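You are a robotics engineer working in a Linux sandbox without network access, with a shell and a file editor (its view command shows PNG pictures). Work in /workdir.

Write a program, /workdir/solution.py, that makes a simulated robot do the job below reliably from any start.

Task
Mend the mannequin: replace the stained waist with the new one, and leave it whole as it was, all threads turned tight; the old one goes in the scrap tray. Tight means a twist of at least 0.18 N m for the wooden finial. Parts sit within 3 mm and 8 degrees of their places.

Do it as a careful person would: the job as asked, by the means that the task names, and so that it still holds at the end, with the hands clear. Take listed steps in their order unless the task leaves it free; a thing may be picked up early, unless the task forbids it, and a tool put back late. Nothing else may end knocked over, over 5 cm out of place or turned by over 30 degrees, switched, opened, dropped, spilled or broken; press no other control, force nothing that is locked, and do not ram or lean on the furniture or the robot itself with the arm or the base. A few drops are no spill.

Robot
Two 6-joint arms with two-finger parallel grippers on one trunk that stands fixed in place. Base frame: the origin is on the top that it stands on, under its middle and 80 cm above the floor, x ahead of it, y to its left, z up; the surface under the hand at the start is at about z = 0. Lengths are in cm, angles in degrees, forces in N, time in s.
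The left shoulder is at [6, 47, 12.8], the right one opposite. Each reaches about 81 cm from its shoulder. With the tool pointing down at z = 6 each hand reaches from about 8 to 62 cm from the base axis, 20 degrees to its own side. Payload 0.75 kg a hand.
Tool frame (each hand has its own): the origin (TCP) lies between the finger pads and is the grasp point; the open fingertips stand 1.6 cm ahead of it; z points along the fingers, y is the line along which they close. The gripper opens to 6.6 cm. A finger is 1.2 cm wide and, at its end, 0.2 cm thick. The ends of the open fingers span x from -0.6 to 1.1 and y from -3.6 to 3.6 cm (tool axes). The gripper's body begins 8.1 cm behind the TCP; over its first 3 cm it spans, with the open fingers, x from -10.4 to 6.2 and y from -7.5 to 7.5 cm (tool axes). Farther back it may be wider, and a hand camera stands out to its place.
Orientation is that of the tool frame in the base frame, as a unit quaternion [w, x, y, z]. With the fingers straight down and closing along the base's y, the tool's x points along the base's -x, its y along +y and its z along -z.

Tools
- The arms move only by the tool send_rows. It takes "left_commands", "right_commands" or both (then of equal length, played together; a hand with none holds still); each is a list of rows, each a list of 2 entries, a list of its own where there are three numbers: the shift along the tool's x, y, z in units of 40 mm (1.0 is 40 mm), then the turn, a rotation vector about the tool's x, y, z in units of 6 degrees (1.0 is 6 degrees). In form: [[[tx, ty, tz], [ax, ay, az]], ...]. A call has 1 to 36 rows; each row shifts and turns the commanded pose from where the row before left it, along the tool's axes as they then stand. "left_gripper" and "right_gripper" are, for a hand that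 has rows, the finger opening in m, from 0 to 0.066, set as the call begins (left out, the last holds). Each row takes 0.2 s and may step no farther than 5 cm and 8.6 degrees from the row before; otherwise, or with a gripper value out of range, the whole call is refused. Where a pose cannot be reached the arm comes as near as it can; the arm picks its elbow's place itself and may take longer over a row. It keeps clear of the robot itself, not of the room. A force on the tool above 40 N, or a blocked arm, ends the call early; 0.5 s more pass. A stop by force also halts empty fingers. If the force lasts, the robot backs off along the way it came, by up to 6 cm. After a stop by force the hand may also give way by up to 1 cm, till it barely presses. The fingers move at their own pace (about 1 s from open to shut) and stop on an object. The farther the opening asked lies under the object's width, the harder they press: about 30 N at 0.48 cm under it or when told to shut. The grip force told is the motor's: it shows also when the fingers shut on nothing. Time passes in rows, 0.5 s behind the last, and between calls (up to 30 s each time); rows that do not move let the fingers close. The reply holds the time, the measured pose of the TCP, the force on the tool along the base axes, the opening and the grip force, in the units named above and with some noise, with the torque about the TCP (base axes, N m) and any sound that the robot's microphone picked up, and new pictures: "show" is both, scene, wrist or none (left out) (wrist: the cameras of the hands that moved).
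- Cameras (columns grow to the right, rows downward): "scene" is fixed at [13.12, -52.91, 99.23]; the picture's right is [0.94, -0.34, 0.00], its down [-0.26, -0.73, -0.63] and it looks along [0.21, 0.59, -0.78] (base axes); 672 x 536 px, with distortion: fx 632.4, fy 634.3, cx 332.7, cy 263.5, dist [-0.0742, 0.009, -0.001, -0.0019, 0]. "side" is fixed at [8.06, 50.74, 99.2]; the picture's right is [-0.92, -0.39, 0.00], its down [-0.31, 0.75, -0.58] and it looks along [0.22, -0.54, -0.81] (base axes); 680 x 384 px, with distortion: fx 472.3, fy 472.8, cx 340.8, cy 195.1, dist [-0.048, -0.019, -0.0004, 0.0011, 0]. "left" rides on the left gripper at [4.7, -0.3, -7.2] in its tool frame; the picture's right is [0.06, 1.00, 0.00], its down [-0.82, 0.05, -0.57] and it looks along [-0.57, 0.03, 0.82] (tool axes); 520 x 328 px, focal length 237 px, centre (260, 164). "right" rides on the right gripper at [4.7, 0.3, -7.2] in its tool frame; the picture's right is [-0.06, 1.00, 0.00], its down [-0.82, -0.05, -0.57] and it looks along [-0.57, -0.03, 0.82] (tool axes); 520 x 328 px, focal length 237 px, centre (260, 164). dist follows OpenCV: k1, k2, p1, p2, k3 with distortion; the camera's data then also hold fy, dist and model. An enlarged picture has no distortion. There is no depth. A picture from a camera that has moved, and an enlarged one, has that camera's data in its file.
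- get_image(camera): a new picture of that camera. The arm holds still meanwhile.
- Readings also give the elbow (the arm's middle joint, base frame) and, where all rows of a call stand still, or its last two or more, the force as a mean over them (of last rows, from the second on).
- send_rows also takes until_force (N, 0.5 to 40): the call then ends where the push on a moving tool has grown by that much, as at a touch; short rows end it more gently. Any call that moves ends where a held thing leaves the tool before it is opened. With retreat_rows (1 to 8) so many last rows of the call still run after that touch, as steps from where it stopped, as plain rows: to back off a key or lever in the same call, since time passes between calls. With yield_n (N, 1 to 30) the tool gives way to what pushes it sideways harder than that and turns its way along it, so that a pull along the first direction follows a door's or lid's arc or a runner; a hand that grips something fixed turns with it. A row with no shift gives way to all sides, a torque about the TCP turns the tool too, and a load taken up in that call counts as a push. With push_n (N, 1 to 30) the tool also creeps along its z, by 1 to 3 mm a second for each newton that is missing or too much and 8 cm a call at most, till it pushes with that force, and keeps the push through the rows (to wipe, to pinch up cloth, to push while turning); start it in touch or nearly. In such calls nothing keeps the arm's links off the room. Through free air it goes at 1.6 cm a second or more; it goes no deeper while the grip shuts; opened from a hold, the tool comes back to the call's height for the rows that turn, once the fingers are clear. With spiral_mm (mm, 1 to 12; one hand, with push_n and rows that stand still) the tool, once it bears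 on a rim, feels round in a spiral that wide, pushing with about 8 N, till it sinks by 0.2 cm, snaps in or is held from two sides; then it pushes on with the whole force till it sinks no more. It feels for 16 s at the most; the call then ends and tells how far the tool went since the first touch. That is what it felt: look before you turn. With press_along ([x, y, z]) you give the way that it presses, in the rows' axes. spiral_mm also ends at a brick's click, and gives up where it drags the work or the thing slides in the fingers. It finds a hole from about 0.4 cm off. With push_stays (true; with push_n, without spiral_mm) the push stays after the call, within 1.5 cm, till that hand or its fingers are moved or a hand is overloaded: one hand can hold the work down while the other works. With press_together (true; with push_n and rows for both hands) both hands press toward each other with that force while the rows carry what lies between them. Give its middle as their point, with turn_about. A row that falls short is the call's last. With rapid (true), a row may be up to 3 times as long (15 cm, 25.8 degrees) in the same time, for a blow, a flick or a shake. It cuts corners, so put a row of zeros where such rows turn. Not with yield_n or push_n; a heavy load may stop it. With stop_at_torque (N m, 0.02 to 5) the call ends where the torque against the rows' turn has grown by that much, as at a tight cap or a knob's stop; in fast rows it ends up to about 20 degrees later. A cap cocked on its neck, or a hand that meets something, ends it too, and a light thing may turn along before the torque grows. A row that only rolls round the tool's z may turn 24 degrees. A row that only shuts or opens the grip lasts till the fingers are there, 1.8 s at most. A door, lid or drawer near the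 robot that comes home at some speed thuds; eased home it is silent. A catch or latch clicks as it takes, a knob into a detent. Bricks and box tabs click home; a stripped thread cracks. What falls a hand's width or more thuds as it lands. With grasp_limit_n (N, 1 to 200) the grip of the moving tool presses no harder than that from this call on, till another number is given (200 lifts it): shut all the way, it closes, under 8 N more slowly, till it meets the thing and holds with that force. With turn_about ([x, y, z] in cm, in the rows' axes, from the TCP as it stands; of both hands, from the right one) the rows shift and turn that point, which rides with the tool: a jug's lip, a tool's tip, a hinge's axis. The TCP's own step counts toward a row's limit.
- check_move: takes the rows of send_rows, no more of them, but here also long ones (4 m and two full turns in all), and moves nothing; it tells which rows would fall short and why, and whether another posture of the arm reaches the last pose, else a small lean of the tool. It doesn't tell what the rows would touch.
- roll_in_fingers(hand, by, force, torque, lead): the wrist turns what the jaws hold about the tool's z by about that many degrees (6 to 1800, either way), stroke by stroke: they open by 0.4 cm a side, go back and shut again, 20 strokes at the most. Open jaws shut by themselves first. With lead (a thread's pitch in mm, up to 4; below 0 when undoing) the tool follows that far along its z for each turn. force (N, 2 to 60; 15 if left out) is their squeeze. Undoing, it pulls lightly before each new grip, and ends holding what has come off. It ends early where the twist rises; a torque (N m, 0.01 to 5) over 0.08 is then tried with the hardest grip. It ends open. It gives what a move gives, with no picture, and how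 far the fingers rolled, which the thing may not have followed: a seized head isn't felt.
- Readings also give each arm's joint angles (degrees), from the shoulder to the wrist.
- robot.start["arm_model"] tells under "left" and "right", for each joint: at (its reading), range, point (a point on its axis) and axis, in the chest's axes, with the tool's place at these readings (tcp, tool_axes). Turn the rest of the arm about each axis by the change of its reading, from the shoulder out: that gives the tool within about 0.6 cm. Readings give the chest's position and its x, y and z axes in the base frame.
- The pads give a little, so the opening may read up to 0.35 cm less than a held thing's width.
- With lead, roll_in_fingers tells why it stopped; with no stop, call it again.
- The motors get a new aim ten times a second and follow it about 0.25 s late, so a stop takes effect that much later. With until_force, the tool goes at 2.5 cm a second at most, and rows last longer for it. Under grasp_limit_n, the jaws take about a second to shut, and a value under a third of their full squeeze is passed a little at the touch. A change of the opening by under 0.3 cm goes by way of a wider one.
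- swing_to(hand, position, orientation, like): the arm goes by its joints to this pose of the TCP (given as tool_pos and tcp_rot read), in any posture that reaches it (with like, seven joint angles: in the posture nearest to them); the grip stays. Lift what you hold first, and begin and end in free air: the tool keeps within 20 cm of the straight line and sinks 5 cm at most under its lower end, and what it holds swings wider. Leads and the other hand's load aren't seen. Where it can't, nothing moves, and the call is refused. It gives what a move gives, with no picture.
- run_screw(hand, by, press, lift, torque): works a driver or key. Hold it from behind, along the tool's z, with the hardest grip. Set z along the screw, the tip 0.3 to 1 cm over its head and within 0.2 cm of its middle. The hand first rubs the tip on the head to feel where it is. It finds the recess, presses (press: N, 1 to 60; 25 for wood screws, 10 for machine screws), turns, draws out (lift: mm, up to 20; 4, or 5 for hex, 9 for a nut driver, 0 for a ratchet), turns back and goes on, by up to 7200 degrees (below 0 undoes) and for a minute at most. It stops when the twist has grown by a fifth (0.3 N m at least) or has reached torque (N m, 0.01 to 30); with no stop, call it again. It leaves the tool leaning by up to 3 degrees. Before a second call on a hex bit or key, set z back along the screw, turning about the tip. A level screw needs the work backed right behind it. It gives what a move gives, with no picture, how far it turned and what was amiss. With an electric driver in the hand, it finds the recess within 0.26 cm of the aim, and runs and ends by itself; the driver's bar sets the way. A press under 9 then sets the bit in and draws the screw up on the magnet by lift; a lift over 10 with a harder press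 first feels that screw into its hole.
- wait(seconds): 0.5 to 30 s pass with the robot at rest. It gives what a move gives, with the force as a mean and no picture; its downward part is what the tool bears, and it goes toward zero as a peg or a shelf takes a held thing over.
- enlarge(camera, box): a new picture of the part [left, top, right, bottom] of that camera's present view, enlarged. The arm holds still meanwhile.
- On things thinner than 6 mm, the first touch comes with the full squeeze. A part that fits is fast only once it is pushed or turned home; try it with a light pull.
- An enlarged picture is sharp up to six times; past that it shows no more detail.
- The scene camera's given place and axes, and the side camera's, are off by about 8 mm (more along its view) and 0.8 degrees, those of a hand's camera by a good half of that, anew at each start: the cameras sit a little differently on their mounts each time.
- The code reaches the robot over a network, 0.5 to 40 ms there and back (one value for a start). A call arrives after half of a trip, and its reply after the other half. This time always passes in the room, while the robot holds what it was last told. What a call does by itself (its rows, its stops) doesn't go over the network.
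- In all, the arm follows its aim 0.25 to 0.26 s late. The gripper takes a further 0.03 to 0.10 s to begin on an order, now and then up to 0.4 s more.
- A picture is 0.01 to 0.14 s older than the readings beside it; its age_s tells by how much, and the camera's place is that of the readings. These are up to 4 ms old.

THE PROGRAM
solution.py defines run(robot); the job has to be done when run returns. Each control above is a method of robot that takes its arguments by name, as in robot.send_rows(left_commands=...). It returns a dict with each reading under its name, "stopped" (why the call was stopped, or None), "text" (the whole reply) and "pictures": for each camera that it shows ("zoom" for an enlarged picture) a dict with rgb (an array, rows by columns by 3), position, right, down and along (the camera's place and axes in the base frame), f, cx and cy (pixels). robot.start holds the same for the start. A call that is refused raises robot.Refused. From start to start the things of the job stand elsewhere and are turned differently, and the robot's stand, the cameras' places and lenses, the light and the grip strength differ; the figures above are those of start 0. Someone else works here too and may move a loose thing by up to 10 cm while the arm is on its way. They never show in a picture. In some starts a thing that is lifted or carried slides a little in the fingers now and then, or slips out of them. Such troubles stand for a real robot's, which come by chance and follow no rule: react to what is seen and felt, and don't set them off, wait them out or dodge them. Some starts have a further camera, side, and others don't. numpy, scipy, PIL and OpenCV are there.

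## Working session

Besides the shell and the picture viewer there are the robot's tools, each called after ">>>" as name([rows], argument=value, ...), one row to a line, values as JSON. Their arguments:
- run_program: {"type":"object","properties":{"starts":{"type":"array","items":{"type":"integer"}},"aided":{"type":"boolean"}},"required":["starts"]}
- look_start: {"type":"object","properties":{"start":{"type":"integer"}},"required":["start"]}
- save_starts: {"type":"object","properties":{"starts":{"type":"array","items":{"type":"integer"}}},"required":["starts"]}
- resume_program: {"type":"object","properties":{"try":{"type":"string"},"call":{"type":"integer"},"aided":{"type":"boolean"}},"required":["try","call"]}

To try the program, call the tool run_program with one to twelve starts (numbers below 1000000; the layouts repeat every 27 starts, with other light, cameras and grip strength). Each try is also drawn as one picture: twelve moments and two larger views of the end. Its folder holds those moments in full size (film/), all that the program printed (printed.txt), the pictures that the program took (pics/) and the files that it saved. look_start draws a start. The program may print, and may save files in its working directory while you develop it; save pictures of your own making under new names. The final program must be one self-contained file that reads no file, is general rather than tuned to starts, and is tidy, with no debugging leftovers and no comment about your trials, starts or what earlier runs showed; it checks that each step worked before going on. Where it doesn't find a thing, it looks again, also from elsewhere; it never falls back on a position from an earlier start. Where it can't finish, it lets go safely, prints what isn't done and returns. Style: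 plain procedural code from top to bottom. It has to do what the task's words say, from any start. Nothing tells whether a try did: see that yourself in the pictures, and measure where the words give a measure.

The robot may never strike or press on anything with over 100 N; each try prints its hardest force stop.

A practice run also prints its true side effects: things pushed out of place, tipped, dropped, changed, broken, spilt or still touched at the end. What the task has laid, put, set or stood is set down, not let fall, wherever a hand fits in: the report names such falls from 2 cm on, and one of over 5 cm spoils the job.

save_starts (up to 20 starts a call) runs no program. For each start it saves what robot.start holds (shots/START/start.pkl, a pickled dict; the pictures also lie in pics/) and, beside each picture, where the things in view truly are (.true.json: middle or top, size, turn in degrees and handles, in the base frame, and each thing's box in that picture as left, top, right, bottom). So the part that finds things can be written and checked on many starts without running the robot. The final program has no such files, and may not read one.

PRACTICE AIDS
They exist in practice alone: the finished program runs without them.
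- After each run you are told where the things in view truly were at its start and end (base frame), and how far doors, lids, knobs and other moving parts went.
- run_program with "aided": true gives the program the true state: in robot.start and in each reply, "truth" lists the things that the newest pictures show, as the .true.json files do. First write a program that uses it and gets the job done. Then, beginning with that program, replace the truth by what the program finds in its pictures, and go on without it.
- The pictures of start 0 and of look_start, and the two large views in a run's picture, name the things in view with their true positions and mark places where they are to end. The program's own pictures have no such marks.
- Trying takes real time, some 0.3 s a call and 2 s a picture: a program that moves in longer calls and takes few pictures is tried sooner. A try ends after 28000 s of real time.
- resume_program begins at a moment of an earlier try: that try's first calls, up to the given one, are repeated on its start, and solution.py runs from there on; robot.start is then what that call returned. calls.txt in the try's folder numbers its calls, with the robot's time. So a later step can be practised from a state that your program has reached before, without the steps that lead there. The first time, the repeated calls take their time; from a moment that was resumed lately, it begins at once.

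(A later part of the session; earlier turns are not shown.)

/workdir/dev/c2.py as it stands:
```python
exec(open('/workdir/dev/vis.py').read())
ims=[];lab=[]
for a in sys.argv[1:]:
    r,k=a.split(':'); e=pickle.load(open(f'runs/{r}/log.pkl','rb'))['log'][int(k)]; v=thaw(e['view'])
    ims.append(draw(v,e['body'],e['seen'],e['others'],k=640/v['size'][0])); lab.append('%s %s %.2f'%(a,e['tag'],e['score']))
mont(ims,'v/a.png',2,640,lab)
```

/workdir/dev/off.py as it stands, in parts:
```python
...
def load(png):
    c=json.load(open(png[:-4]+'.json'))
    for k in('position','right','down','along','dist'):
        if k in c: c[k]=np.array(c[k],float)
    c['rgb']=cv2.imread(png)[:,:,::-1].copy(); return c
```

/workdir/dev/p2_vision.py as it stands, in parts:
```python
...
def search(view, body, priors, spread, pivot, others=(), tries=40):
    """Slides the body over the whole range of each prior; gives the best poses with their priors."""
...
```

```bash
cd /workdir/runs && grep -E "bust" 018_start113/log.txt | cut -c1-200 | tail -32
```

```text
[272 t575]    #53 look_in_hand left bust 0.78 [ 0.05 -0.12 -0.05] [-1.  -1.3 -0.5] 0.2s bust [31.3, 1.0, 31.2] y-87.0 t1
[274 t580]    #54 look_in_hand left bust 0.76 [-0.    0.    0.01] [ 0.  0. -0.] 0.2s bust [49.2, 6.8, 10.3] y-88.0 t1
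[290 t601]    #55 look_at left bust 0.74 [-0.05 -0.24  0.12] [-0.8 -0.7 -0.1] 0.2s bust [49.2, 6.7, 2.5] y-88.0 t0
[417 t795] STEP put_on bust
[420 t800] plan_leg bust -> ('left', 45, array([30.64,  0.62, 14.8 ]), -89)
[421 t805]    MOVED bust since 420 [49.2, 6.7, 2.5] -88.0 -> [46.4, 12.1, 2.5] -85.0 tilt 0
[422 t805]    #76 look_at left bust 0.08 [-2.03  0.4  -0.86] [-0.3 -0.1  4.3] 0.2s bust [46.4, 12.1, 2.5] y-85.0 t0
[422 t805] SETBACK the bust is not where it was ['put_on', 'move', 'approach', 'look_at']
[443 t850]    #82 find_on_post scene bust 0.18 [0.05 0.04 0.09] [-0.1 -0.6  0.3] 0.4s bust [46.4, 12.1, 2.5] y-85.0 t0
[445 t850]    #83 find_on_post side bust 0.23 [ 0.05  0.01 -0.01] [-0.  -0.5 -0.2] 0.4s bust [46.4, 12.1, 2.5] y-85.0 t0
[445 t850] find_on_post bust -> False
[447 t850]    #84 spot scene bust 0.59 [ 0.59  0.35 -0.43] [-0.2  0.4  5.6] 0.7s bust [46.4, 12.1, 2.5] y-85.0 t0
[447 t850] faced_by_tape bust -> 96
[447 t850] find bust -> (array([45.3 , 12.07,  0.  ]), 96, 'bust [46.4, 12.1, 2.5] y-85.0 t0')
[449 t850] plan_leg bust -> ('left', 45, array([18., 24.,  0.]), 30)
[451 t857]    #85 look_at left bust 0.62 [ 0.08 -0.55 -0.09] [ 0.   0.1 -0.3] 0.2s bust [46.4, 12.1, 2.5] y-85.0 t0
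[454 t860]    #86 look_at left bust 0.65 [-0.11  0.06 -0.01] [ 0.   0.2 -0. ] 0.2s bust [46.4, 12.1, 2.5] y-85.0 t0
[456 t864] grasp left bust -> 5.38
[460 t869]    #87 look_in_hand left bust 0.47 [ 0.12  0.13 -0.21] [ 0.5 -0.4  1.8] 0.2s bust [46.9, 12.2, 9.9] y-82.0 t0
[460 t869]    #88 look_in_hand left bust 0.48 [0.22 0.16 0.33] [ 1.3 -5.   1. ] 0.3s bust [46.9, 12.2, 9.9] y-82.0 t0
[462 t873]    #89 look_in_hand left bust 0.52 [ 0.06 -0.08 -0.18] [ 0.7 -1.1  0.6] 0.2s bust [19.5, 23.8, 10.8] y-144.0 t10
[462 t873]    #90 look_in_hand left bust 0.53 [ 0.08 -0.09 -0.2 ] [ 0.8 -1.2  0.7] 0.3s bust [19.5, 23.8, 10.8] y-144.0 t10
[478 t894]    #91 look_at left bust 0.59 [ 0.22 -0.53  0.18] [0.7 0.2 5.9] 0.2s bust [19.2, 23.4, 2.5] y-144.0 t0
[481 t900] plan_leg bust -> ('left', 45, array([30.64,  0.62, 14.8 ]), -89)
[483 t907]    #92 look_at left bust 0.56 [ 0.17  0.14 -0.04] [ 0.2 -0.4 -0.6] 0.2s bust [19.2, 23.4, 2.5] y-144.0 t0
[486 t910]    #93 look_at left bust 0.57 [-0.1  -0.02  0.02] [ 0.  -0.4  0. ] 0.2s bust [19.2, 23.4, 2.5] y-144.0 t0
[488 t914] grasp left bust -> 5.38
[492 t919]    #94 look_in_hand left bust 0.52 [-0.18 -0.14  0.23] [-0.9 -0.6 -1. ] 0.2s bust [19.4, 23.1, 10.1] y-146.0 t0
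[492 t919]    #95 look_in_hand left bust 0.52 [-0.19 -0.16  0.25] [-0.8 -0.6 -0.8] 0.3s bust [19.4, 23.1, 10.1] y-146.0 t0
[498 t932]    #98 look_in_hand left bust 0.56 [-0.    0.01 -0.01] [ 0.4 -0.2 -0.5] 0.2s bust [32.1, 1.3, 31.0] y87.0 t1
[528 t973]    #100 measure_height left bust 0.49 [0.03 0.02 0.13] [-0.2 -0.3 -2.6] 0.2s bust [32.2, 1.1, 17.3] y88.0 t0
[528 t973] measure_height left bust -> (np.float64(-0.04), 'bust [32.2, 1.1, 17.3] y88.0 t0 | stand [32.0, 1.1, 13.0] y-90.0 t0')
```

```bash
cd /workdir && python3 dev/c2.py 018_start113:84 018_start113:85; cd runs; for k in 115 117; do echo == $k; awk -F'[][ ]' -v a=$([ $k = 115 ] && echo 508 || echo 503) '{c=$2+0} c>=a && c<=a+21' 018_start$k/log.txt | cut -c1-160; done;  awk -F'[][ ]' '{c=$2+0} c>=150 && c<=157 || c>=532&&c<=538' 018_start117/log.txt | cut -c1-160
```

```text
== 115
[509 t910]    #95 look_at_stand left stand 0.39 [ 0.15  0.13 -0.03] [-0.2  0.3 -0.1] 0.6s stand [32.0, 1.0, 13.0] y-90.0 t0
[509 t910]    #96 look_at_stand left stand 0.39 [ 0.09  0.05 -0.1 ] [-0.2  0.3 -0.3] 0.6s stand [32.0, 1.0, 13.0] y-90.0 t0
[511 t914]    #97 look_in_hand left finial 0.84 [ 0.03  0.   -0.02] [ 0.   0.3 -0. ] 0.1s finial [31.9, 1.0, 30.4] y-14.0 t1
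[512 t915]       glide thread_on z29.9 [ 0.05 -0.19 -0.17] 0.2 F [ 10.1 -16.3   9.7] g 2.72
[513 t915]    #98 look_at_stand left stand 0.56 [-0.03 -0.03 -0.07] [0.1 0.2 0.5] 0.4s stand [32.0, 1.0, 13.0] y-90.0 t0
[514 t917]       glide lower z29.2 [ 0.03 -0.01 -0.03] 0.2 F [  9.9 -17.1   9.7] g 2.72
[515 t918]       glide lower z28.6 [ 0.08  0.05 -0.04] 0.1 F [  9.4 -15.9   9.8] g 2.72
[516 t919]       glide lower z28.2 [0.08 0.03 0.02] 0.1 F [  9.4 -16.1   9. ] g 2.72
[517 t921]       glide lower z27.9 [-0.02  0.03  0.03] 0.2 F [  9.2 -16.1   7.6] g 2.72
[518 t922]       glide lower z27.7 [ 0.   -0.02 -0.18] 0.2 F [  8.5 -15.9   7.9] g 2.72
[519 t923]       glide lower z27.4 [-0.08  0.1   0.15] 0.2 F [-3.2  6.9 -8. ] g 2.72
[519 t923] lower left -> (np.float64(0.25), False)
[519 t923] thread_on left -> 0.2461969680835736
[519 t923] lower left -> (np.float64(0.25), False)
[520 t925]       glide lower z27.3 [ 0.   -0.08 -0.02] 0.2 F [  8.6 -14.3   7.8] g 2.72
[521 t926]       glide lower z27.0 [-0.01 -0.08  0.29] 0.6 F [  7.3 -12.9   3.7] g 2.72
[522 t927]       glide lower z26.7 [-0.01 -0.07  0.59] 0.9 F [  9.1 -17.4  10.5] g 2.7
[523 t929]       glide lower z26.4 [-0.01 -0.07  0.64] 1.0 F [  4.6 -10.6  14. ] g 2.69
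[524 t930]       glide lower z26.1 [-0.05 -0.04  0.58] 0.7 F [ 2.2 -4.7 15.3] g 2.67
[524 t930] lower left -> (np.float64(-0.68), False)
[524 t930] SETBACK the finial does not meet its seat ['put_on', 'move', 'put_on_post']
[526 t936]       glide lift z27.6 [-0.04 -0.05 -1.  ] 1.3 F [-4.6  6.5 -7.3] g 2.67
[527 t938]       glide lift z30.4 [-0.11  0.05 -2.96] 4.9 F [-12.2  20.9 -32.3] g 2.69
[528 t939]    STOPPED stopped in row 4 (left hand): the force on the tool passed its limit at 40 N (the readings are from after the stop); the commanded pose is
[528 t939] SETBACK the arm was stopped: stopped in row 4 (left hand): the force on the tool passed its limit at 40 N (the readings are from after the stop); the
== 117
[504 t916]    #92 look_in_hand right finial 0.88 [ 0.01  0.01 -0.01] [-0.3 -0.7  0.1] 0.1s finial [22.2, -4.5, 30.0] y-120.0 t1
[505 t917]       glide thread_on z29.9 [-0.04  0.15  0.15] 0.3 F [ 2.8 10.8  6.2] g 2.78
[506 t917]    #93 look_at_stand right stand 0.61 [-0.05 -0.07 -0.06] [ 0.   0.  -0.5] 0.4s stand [22.2, -4.5, 13.0] y-95.0 t0
[507 t919]       glide lower z29.2 [ 0.13 -0.02  0.06] 0.2 F [1.7 6.  1.8] g 2.78
[508 t920]       glide lower z28.6 [-0.06  0.08 -0.15] 0.3 F [ 3.2 12.4  6.4] g 2.78
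[509 t922]       glide lower z28.2 [ 0.08 -0.03 -0.01] 0.4 F [ 3.1 12.3  5.3] g 2.78
[510 t923]       glide lower z27.9 [ 0.    0.   -0.04] 0.3 F [ 3.3 11.4  5. ] g 2.78
[511 t924]       glide lower z27.6 [ 0.    0.04 -0.22] 0.3 F [1.3 7.9 4.8] g 2.78
[512 t926]       glide lower z27.4 [0.03 0.02 0.05] 0.1 F [2.8 6.1 1.6] g 2.78
[512 t926] lower right -> (np.float64(0.15), False)
[512 t926] thread_on right -> 0.15207462070449296
[512 t926] lower right -> (np.float64(0.15), False)
[513 t927]       glide lower z27.1 [0.05 0.05 0.2 ] 0.4 F [ 4.3 15.1  5.2] g 2.78
[514 t928]       glide lower z26.8 [0.03 0.07 0.41] 1.0 F [ 3.8 13.6 10.6] g 2.78
[515 t930]       glide lower z26.5 [0.01 0.04 0.63] 1.0 F [ 2.7  4.3 10.4] g 2.81
[516 t931]       glide lower z26.2 [-0.05 -0.02  0.4 ] 0.5 F [ 0.   5.2 15.5] g 2.78
[516 t931] lower right -> (np.float64(-0.65), False)
[516 t931] SETBACK the finial does not meet its seat ['put_on', 'move', 'put_on_post']
[519 t937]       glide lift z27.6 [-0.05 -0.01 -1.01] 1.4 F [-0.2 -3.7 -6.2] g 2.81
[520 t939]       glide lift z30.4 [-0.03 -0.22 -0.45] 1.5 F [ -3.2 -10.   -7. ] g 2.78
[150 t362]       glide lower z2.5 [0.07 0.01 0.05] 0.1 F [0.1 0.1 2.5] g 2.78
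[151 t364]       glide lower z2.1 [ 0.02 -0.01  0.11] 0.1 F [1.8 1.6 8.3] g 2.78
[152 t366]       glide lower z1.7 [0.03 0.08 0.27] 0.4 F [-0.7 -1.5 14.8] g 2.7
[153 t366] lower right -> (np.float64(-0.23), True)
[154 t367]    STOPPED stopped in row 1 (right hand): the force on the tool passed its limit at 40 N (the readings are from after the stop); the commanded pose i
[155 t369]       glide draw_back z4.3 [-0.48 -0.22  0.04] 0.7 F [-0.3 -0.1 -5.7] g 6.16
[156 t371]       glide draw_back z9.5 [-0.26 -0.06 -0.03] 0.2 F [-0.3  0.6 -5.3] g 6.16
[157 t371]    #32 look_at right finial 0.79 [-0.23  0.01 -0.05] [ 0.3  0.5 -0. ] 0.1s finial [23.1, -21.6, 1.7] y-162.0 t0
[157 t371] STEP take_off neck
[532 t961]       glide lower z2.4 [-0.04  0.1   0.05] 0.4 F [-0.5  0.8  4.2] g 2.78
[533 t963]       glide lower z2.0 [-0.04 -0.02 -0.05] 0.4 F [-0.7  2.1  6.7] g 2.78
[534 t964]       glide lower z1.6 [-0.01  0.04  0.36] 0.3 F [-4.4 -5.4 16.8] g 2.78
[535 t965] lower right -> (np.float64(0.66), True)
[536 t966]    STOPPED stopped in row 1 (right hand): the force on the tool passed its limit at 40 N (the readings are from after the stop); the commanded pose i
[537 t967]       glide draw_back z4.3 [-0.34 -0.33  0.02] 0.8 F [ 0.4 -1.  -5.7] g 5.82
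[538 t969]       glide draw_back z9.6 [-0.09 -0.03 -0.04] 0.2 F [ 0.5  0.5 -5.7] g 5.82
```

View /workdir/v/a.png

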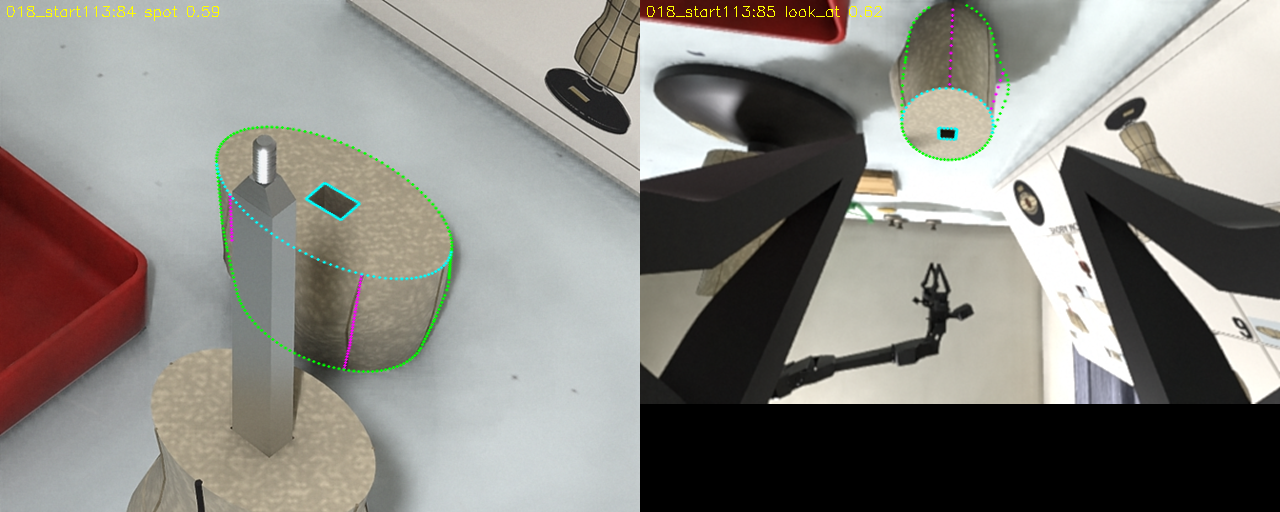

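```bash
cd /workdir && python3 - <<'E'
import pickle
L=pickle.load(open('runs/018_start117/log.pkl','rb'))['log']
for i,e in enumerate(L):
    if e['name']=='finial' and e['tag'] in('look_at','look_in_hand') and e['call']<545: print(i,e['call'],e['tag'],round(e['score'],2),e['seen'][:3,3].round(2),e['truth']['finial']['centre'],e['truth']['finial']['tilt'])
E
awk -F'[][ ]' '{c=$2+0} c>=372 && c<=402 || c>=459&&c<=464' runs/018_start107/log.txt | cut -c1-170 | grep -v "look_at_stand\|acquaint\| stand"; grep -E "shoulder|neck|bust" runs/018_start107/log.txt | awk -F'[][ ]' '{c=$2+0} c>=455&&c<=495' | cut -c1-170;  python3 dev/c2.py 018_start117:31 018_start117:32
```

```text
30 136 look_in_hand 0.87 [ 0.76 -0.04  1.99] [22.2, -4.6, 30.2] 0
31 141 look_in_hand 0.9 [ 0.73 -0.03  2.03] [23.7, -21.7, 9.2] 1
32 157 look_at 0.79 [ 25.78 -17.89  -0.28] [23.1, -21.6, 1.7] 0
87 489 look_at 0.75 [ 26.61 -18.22  -0.22] [23.1, -21.6, 1.7] 0
88 492 look_at 0.75 [ 26.5  -18.18  -0.16] [23.1, -21.6, 1.7] 0
89 498 look_in_hand 0.86 [1.01 0.02 1.65] [23.1, -22.0, 9.3] 0
92 504 look_in_hand 0.88 [1.01 0.03 1.64] [22.2, -4.5, 30.0] 1
94 525 look_in_hand 0.86 [ 0.62 -0.01  1.13] [21.4, -21.5, 10.2] 4
95 539 look_at 0.73 [ 24.11 -18.07  -0.17] [20.8, -21.5, 1.7] 0
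[372 t709]    #67 look_at right bust 0.85 [-0.06  0.07 -0.  ] [-0.5 -0.8  0.1] 0.2s bust [31.8, -29.4, 2.5] y121.0 t0
[373 t711]       glide settle z4.1 [-0.01 -0.01  0.08] 0.4 F [0.4 2.  3.3] g 6.6
[374 t712] grasp right bust -> 5.43
[375 t714]       glide lift z5.2 [-0.02 -0.09 -0.02] 0.3 F [ 1.6  1.8 -6.5] g 5.43
[376 t716]       glide lift z8.3 [-0.06  0.01 -0.05] 0.3 F [ 0.2  0.9 -7.2] g 5.43
[377 t718]    STOPPED stopped in row 7 (right hand): the held thing left the tool; the commanded pose is now the measured one []
[377 t718] SETBACK the arm was stopped: stopped in row 7 (right hand): the held thing left the tool; the commanded pose is now the measured one ['put_on', 'move', 'take_u
[377 t718]       glide lift z11.4 [-0.05  0.01  0.16] 0.4 F [0.8 1.8 0.4] g 1.92
[398 t766]    #73 find_on_post scene bust 0.17 [ 0.04 -0.02  0.02] [-0.2  0.  -1.4] 0.4s bust [32.1, -32.6, 2.5] y103.0 t0
[400 t766]    #74 find_on_post side bust 0.22 [-0.01 -0.03  0.03] [ 0.2  0.  -0.5] 0.3s bust [32.1, -32.6, 2.5] y103.0 t0
[400 t766] find_on_post bust -> False
[402 t766]    #75 spot scene bust 0.77 [ 0.04  0.5  -0.1 ] [ 0.1  0.1 -3.6] 0.7s bust [32.1, -32.6, 2.5] y103.0 t0
[402 t766] faced_by_tape bust -> 101
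[402 t766] find bust -> (array([ 32.08, -31.37,   0.  ]), 101, 'bust [32.1, -32.6, 2.5] y103.0 t0')
[459 t853]       glide settle z2.4 [0.   0.08 0.05] 0.2 F [-5.5 -7.4  2.5] g 6.6
[460 t855] grasp right shoulder -> 4.5
[461 t856]       glide lift z3.4 [-0.08 -0.13 -0.68] 0.8 F [ 0.5  1.5 -5.8] g 4.5
[462 t858]       glide lift z6.6 [-0.05  0.07 -0.21] 0.3 F [-0.1  0.6 -7. ] g 4.5
[463 t860]    STOPPED stopped in row 8 (right hand): the held thing left the tool; the commanded pose is now the measured one []
[463 t860] SETBACK the arm was stopped: stopped in row 8 (right hand): the held thing left the tool; the commanded pose is now the measured one ['put_on', 'move', 'take_u
[463 t860]       glide lift z9.7 [ 0.05 -0.01 -0.04] 0.4 F [0.  0.3 0.5] g 1.05
[455 t848]    #84 look_at right shoulder 0.71 [-0.03  0.06  0.06] [ 0.6 -0.9  0.6] 0.2s shoulder [47.4, -5.0, 1.4] y-179.0 t0
[458 t851]    #85 look_at right shoulder 0.74 [-0.08 -0.04 -0.08] [ 0.2 -0.4 -0.1] 0.2s shoulder [47.4, -5.0, 1.4] y-179.0 t0
[460 t855] grasp right shoulder -> 4.5
[485 t910]    #91 find_on_post scene shoulder 0.16 [0.08 0.17 0.23] [-0.8 -0.  -3.3] 0.3s shoulder [47.4, -4.9, 1.4] y-179.0 t0
[487 t910]    #92 find_on_post side shoulder 0.19 [-0.09  0.19  0.2 ] [ 0. -0. -1.] 0.3s shoulder [47.4, -4.9, 1.4] y-179.0 t0
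[487 t910] find_on_post shoulder -> False
[489 t910]    #93 spot scene shoulder 0.69 [-0.75 -0.42  0.21] [-0.1  0.4 -0.2] 0.8s shoulder [47.4, -4.9, 1.4] y-179.0 t0
[489 t910] faced_by_tape shoulder -> 180
[489 t910] find shoulder -> (array([48.25, -3.42,  0.21]), 180, 'shoulder [47.4, -4.9, 1.4] y-179.0 t0')
[491 t910] plan_leg shoulder -> ('right', 45, array([24.75,  5.42, 19.8 ]), -93)
[493 t918]    #94 look_at right shoulder 0.73 [ 0.23  0.31 -0.12] [ 0.6 -0.5  2.3] 0.2s shoulder [47.4, -4.9, 1.4] y-179.0 t0
```

View /workdir/v/a.png

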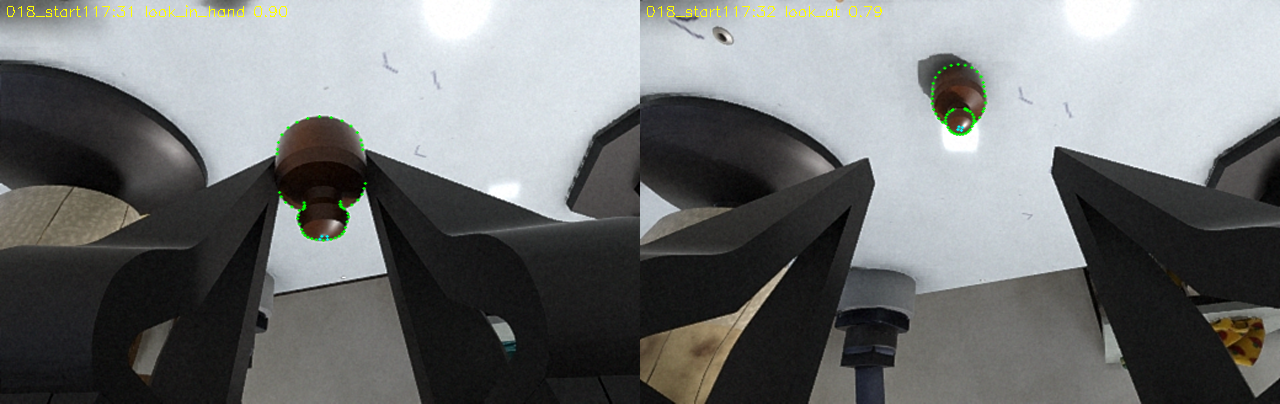

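```bash
cd /workdir && cat > dev/tight.py <<'E'
import sys,re,glob
for d in sorted(glob.glob('runs/%s_*'%sys.argv[1])):
    L=open(d+'/log.txt').read().split('\n'); i=[k for k,l in enumerate(L) if 'STEP put_on finial' in l]
    if not i: continue
    out=[];yaw=None;sw=None;cur=[]
    for l in L[i[0]:]:
        m=re.search(r'sweep (-?\d+) t6 (\S+) Tz (\S+)',l)
        if m: sw=m.groups()
        m=re.search(r'stroke (\w+) -> \((\w+), (\d+)',l)
        if m: cur.append('%s%s%s(%s)'%('H' if m[3]=='200' else 's',sw[0][1:],'!' if m[2]=='True' else '',sw[2])); hand=m[1]
        m=re.search(r'measure_height \w+ finial -> \(np.float64\((\S+)\).*?\] y(\S+) t.*stand.*y(\S+) t',l)
        if m:
            y=float(m[2])-float(m[3])
            if cur: out.append(' '.join(cur)+' =%d° h%s'%((yaw-y+20)%360-20,m[1]))
            yaw=y;cur=[]
    pecks=sum('glide thread_on z29.9' in l for l in L[i[0]:])
    print(d[5:],hand[0],'pecks',pecks,'|',' | '.join(out[-5:]))
E
python3 dev/tight.py 018; python3 dev/tight.py 017
```

```text
018_start107 l pecks 2 | H39(0.26) =20° h0.07 | H4!(-0.33) =1° h0.04 | H39(0.17) =11° h0.05 | H16!(-0.19) =0° h0.06 | H17!(-0.2) =1° h0.06
018_start108 r pecks 1 | s129(0.12) s131(0.14) =253° h0.1 | s130(0.14) s131(0.15) =245° h0.03 | s130(0.21) s23!(-0.05) =131° h0.07 | H32!(-0.3) =22° h0.02 | H2!(-0.24) =3° h0.0
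018_start109 r pecks 1 | s130(0.06) s129(0.11) =255° h0.15 | s130(0.18) s33!(-0.11) =123° h0.04 | H39(0.18) =27° h0.11 | H11!(-0.27) =1° h0.07 | H12!(-0.28) =1° h0.08
018_start112 l pecks 0 | s128(0.08) s129(0.13) =252° h0.23 | s130(0.15) s130(0.1) =253° h0.16 | s129(0.22) s44!(-0.11) =144° h0.02 | H34!(-0.25) =31° h0.12 | H3!(-0.08) =0° h0.03
018_start113 l pecks 1 | s119(0.13) s119(0.13) =216° h0.16 | s119(0.0) s120(0.13) =204° h0.11 | s120(0.27) s43!(-0.05) =2° h0.05 | H4!(-0.21) =3° h0.05 | H4!(-0.31) =2° h0.06
018_start114 r pecks 0 | s129(0.11) s130(0.11) =250° h0.11 | s130(0.05) s130(0.11) =253° h0.08 | s131(0.2) s23!(-0.2) =126° h0.12 | H31!(-0.28) =17° h0.04 | H2!(-0.2) =3° h-0.02
018_start115 r pecks 1 | 
018_start116 r pecks 1 | s128(0.08) s129(0.1) =252° h0.12 | s128(0.11) s129(0.12) =252° h0.05 | s130(0.23) s53!(-0.15) =130° h0.05 | H14!(-0.24) =7° h0.05 | H15!(-0.26) =2° h0.05
018_start117 r pecks 2 | s130(0.09) s131(0.15) =258° h0.01 | s130(0.24) s23!(-0.09) =100° h0.04 | H39(0.38) =26° h-0.02 | H3!(-0.25) =0° h0.08 | H2!(-0.25) =1° h0.1
018_start118 l pecks 1 | s129(0.1) s130(-0.01) =253° h0.21 | s130(0.14) s130(0.14) =251° h0.13 | s129(0.07) s17!(-0.08) =127° h0.04 | H23!(-0.23) =21° h0.03 | H35!(-0.23) =12° h0.05
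018_start119 l pecks 0 | s130(0.14) s130(0.12) =253° h0.14 | s130(0.18) s131(0.21) =144° h0.11 | s18!(-0.08) =4° h-0.02 | H5!(-0.22) =0° h0.02 | H6!(-0.28) =0° h0.02
018_start120 l pecks 3 | s129(0.14) s130(0.16) =253° h0.18 | s129(0.1) s129(0.02) =254° h0.12 | s130(0.2) s17!(-0.11) =131° h0.08 | H30!(-0.2) =25° h-0.0 | H2!(-0.15) =2° h0.01
017_start103 r pecks 1 | s128(0.14) s129(0.11) =257° h0.14 | s129(0.12) s129(0.17) =255° h0.07 | s127(0.29) s17!(-0.11) =128° h0.06 | H26!(-0.34) =22° h0.07 | H3!(-0.17) =1° h0.05
017_start105 r pecks 0 | s129(0.17) s130(0.13) =249° h0.1 | s129(0.16) s131(0.05) =166° h0.07 | s23!(-0.07) =0° h0.09 | H26!(-0.18) =15° h0.02 | H4!(-0.13) =0° h0.12
017_start111 r pecks 0 | 
```

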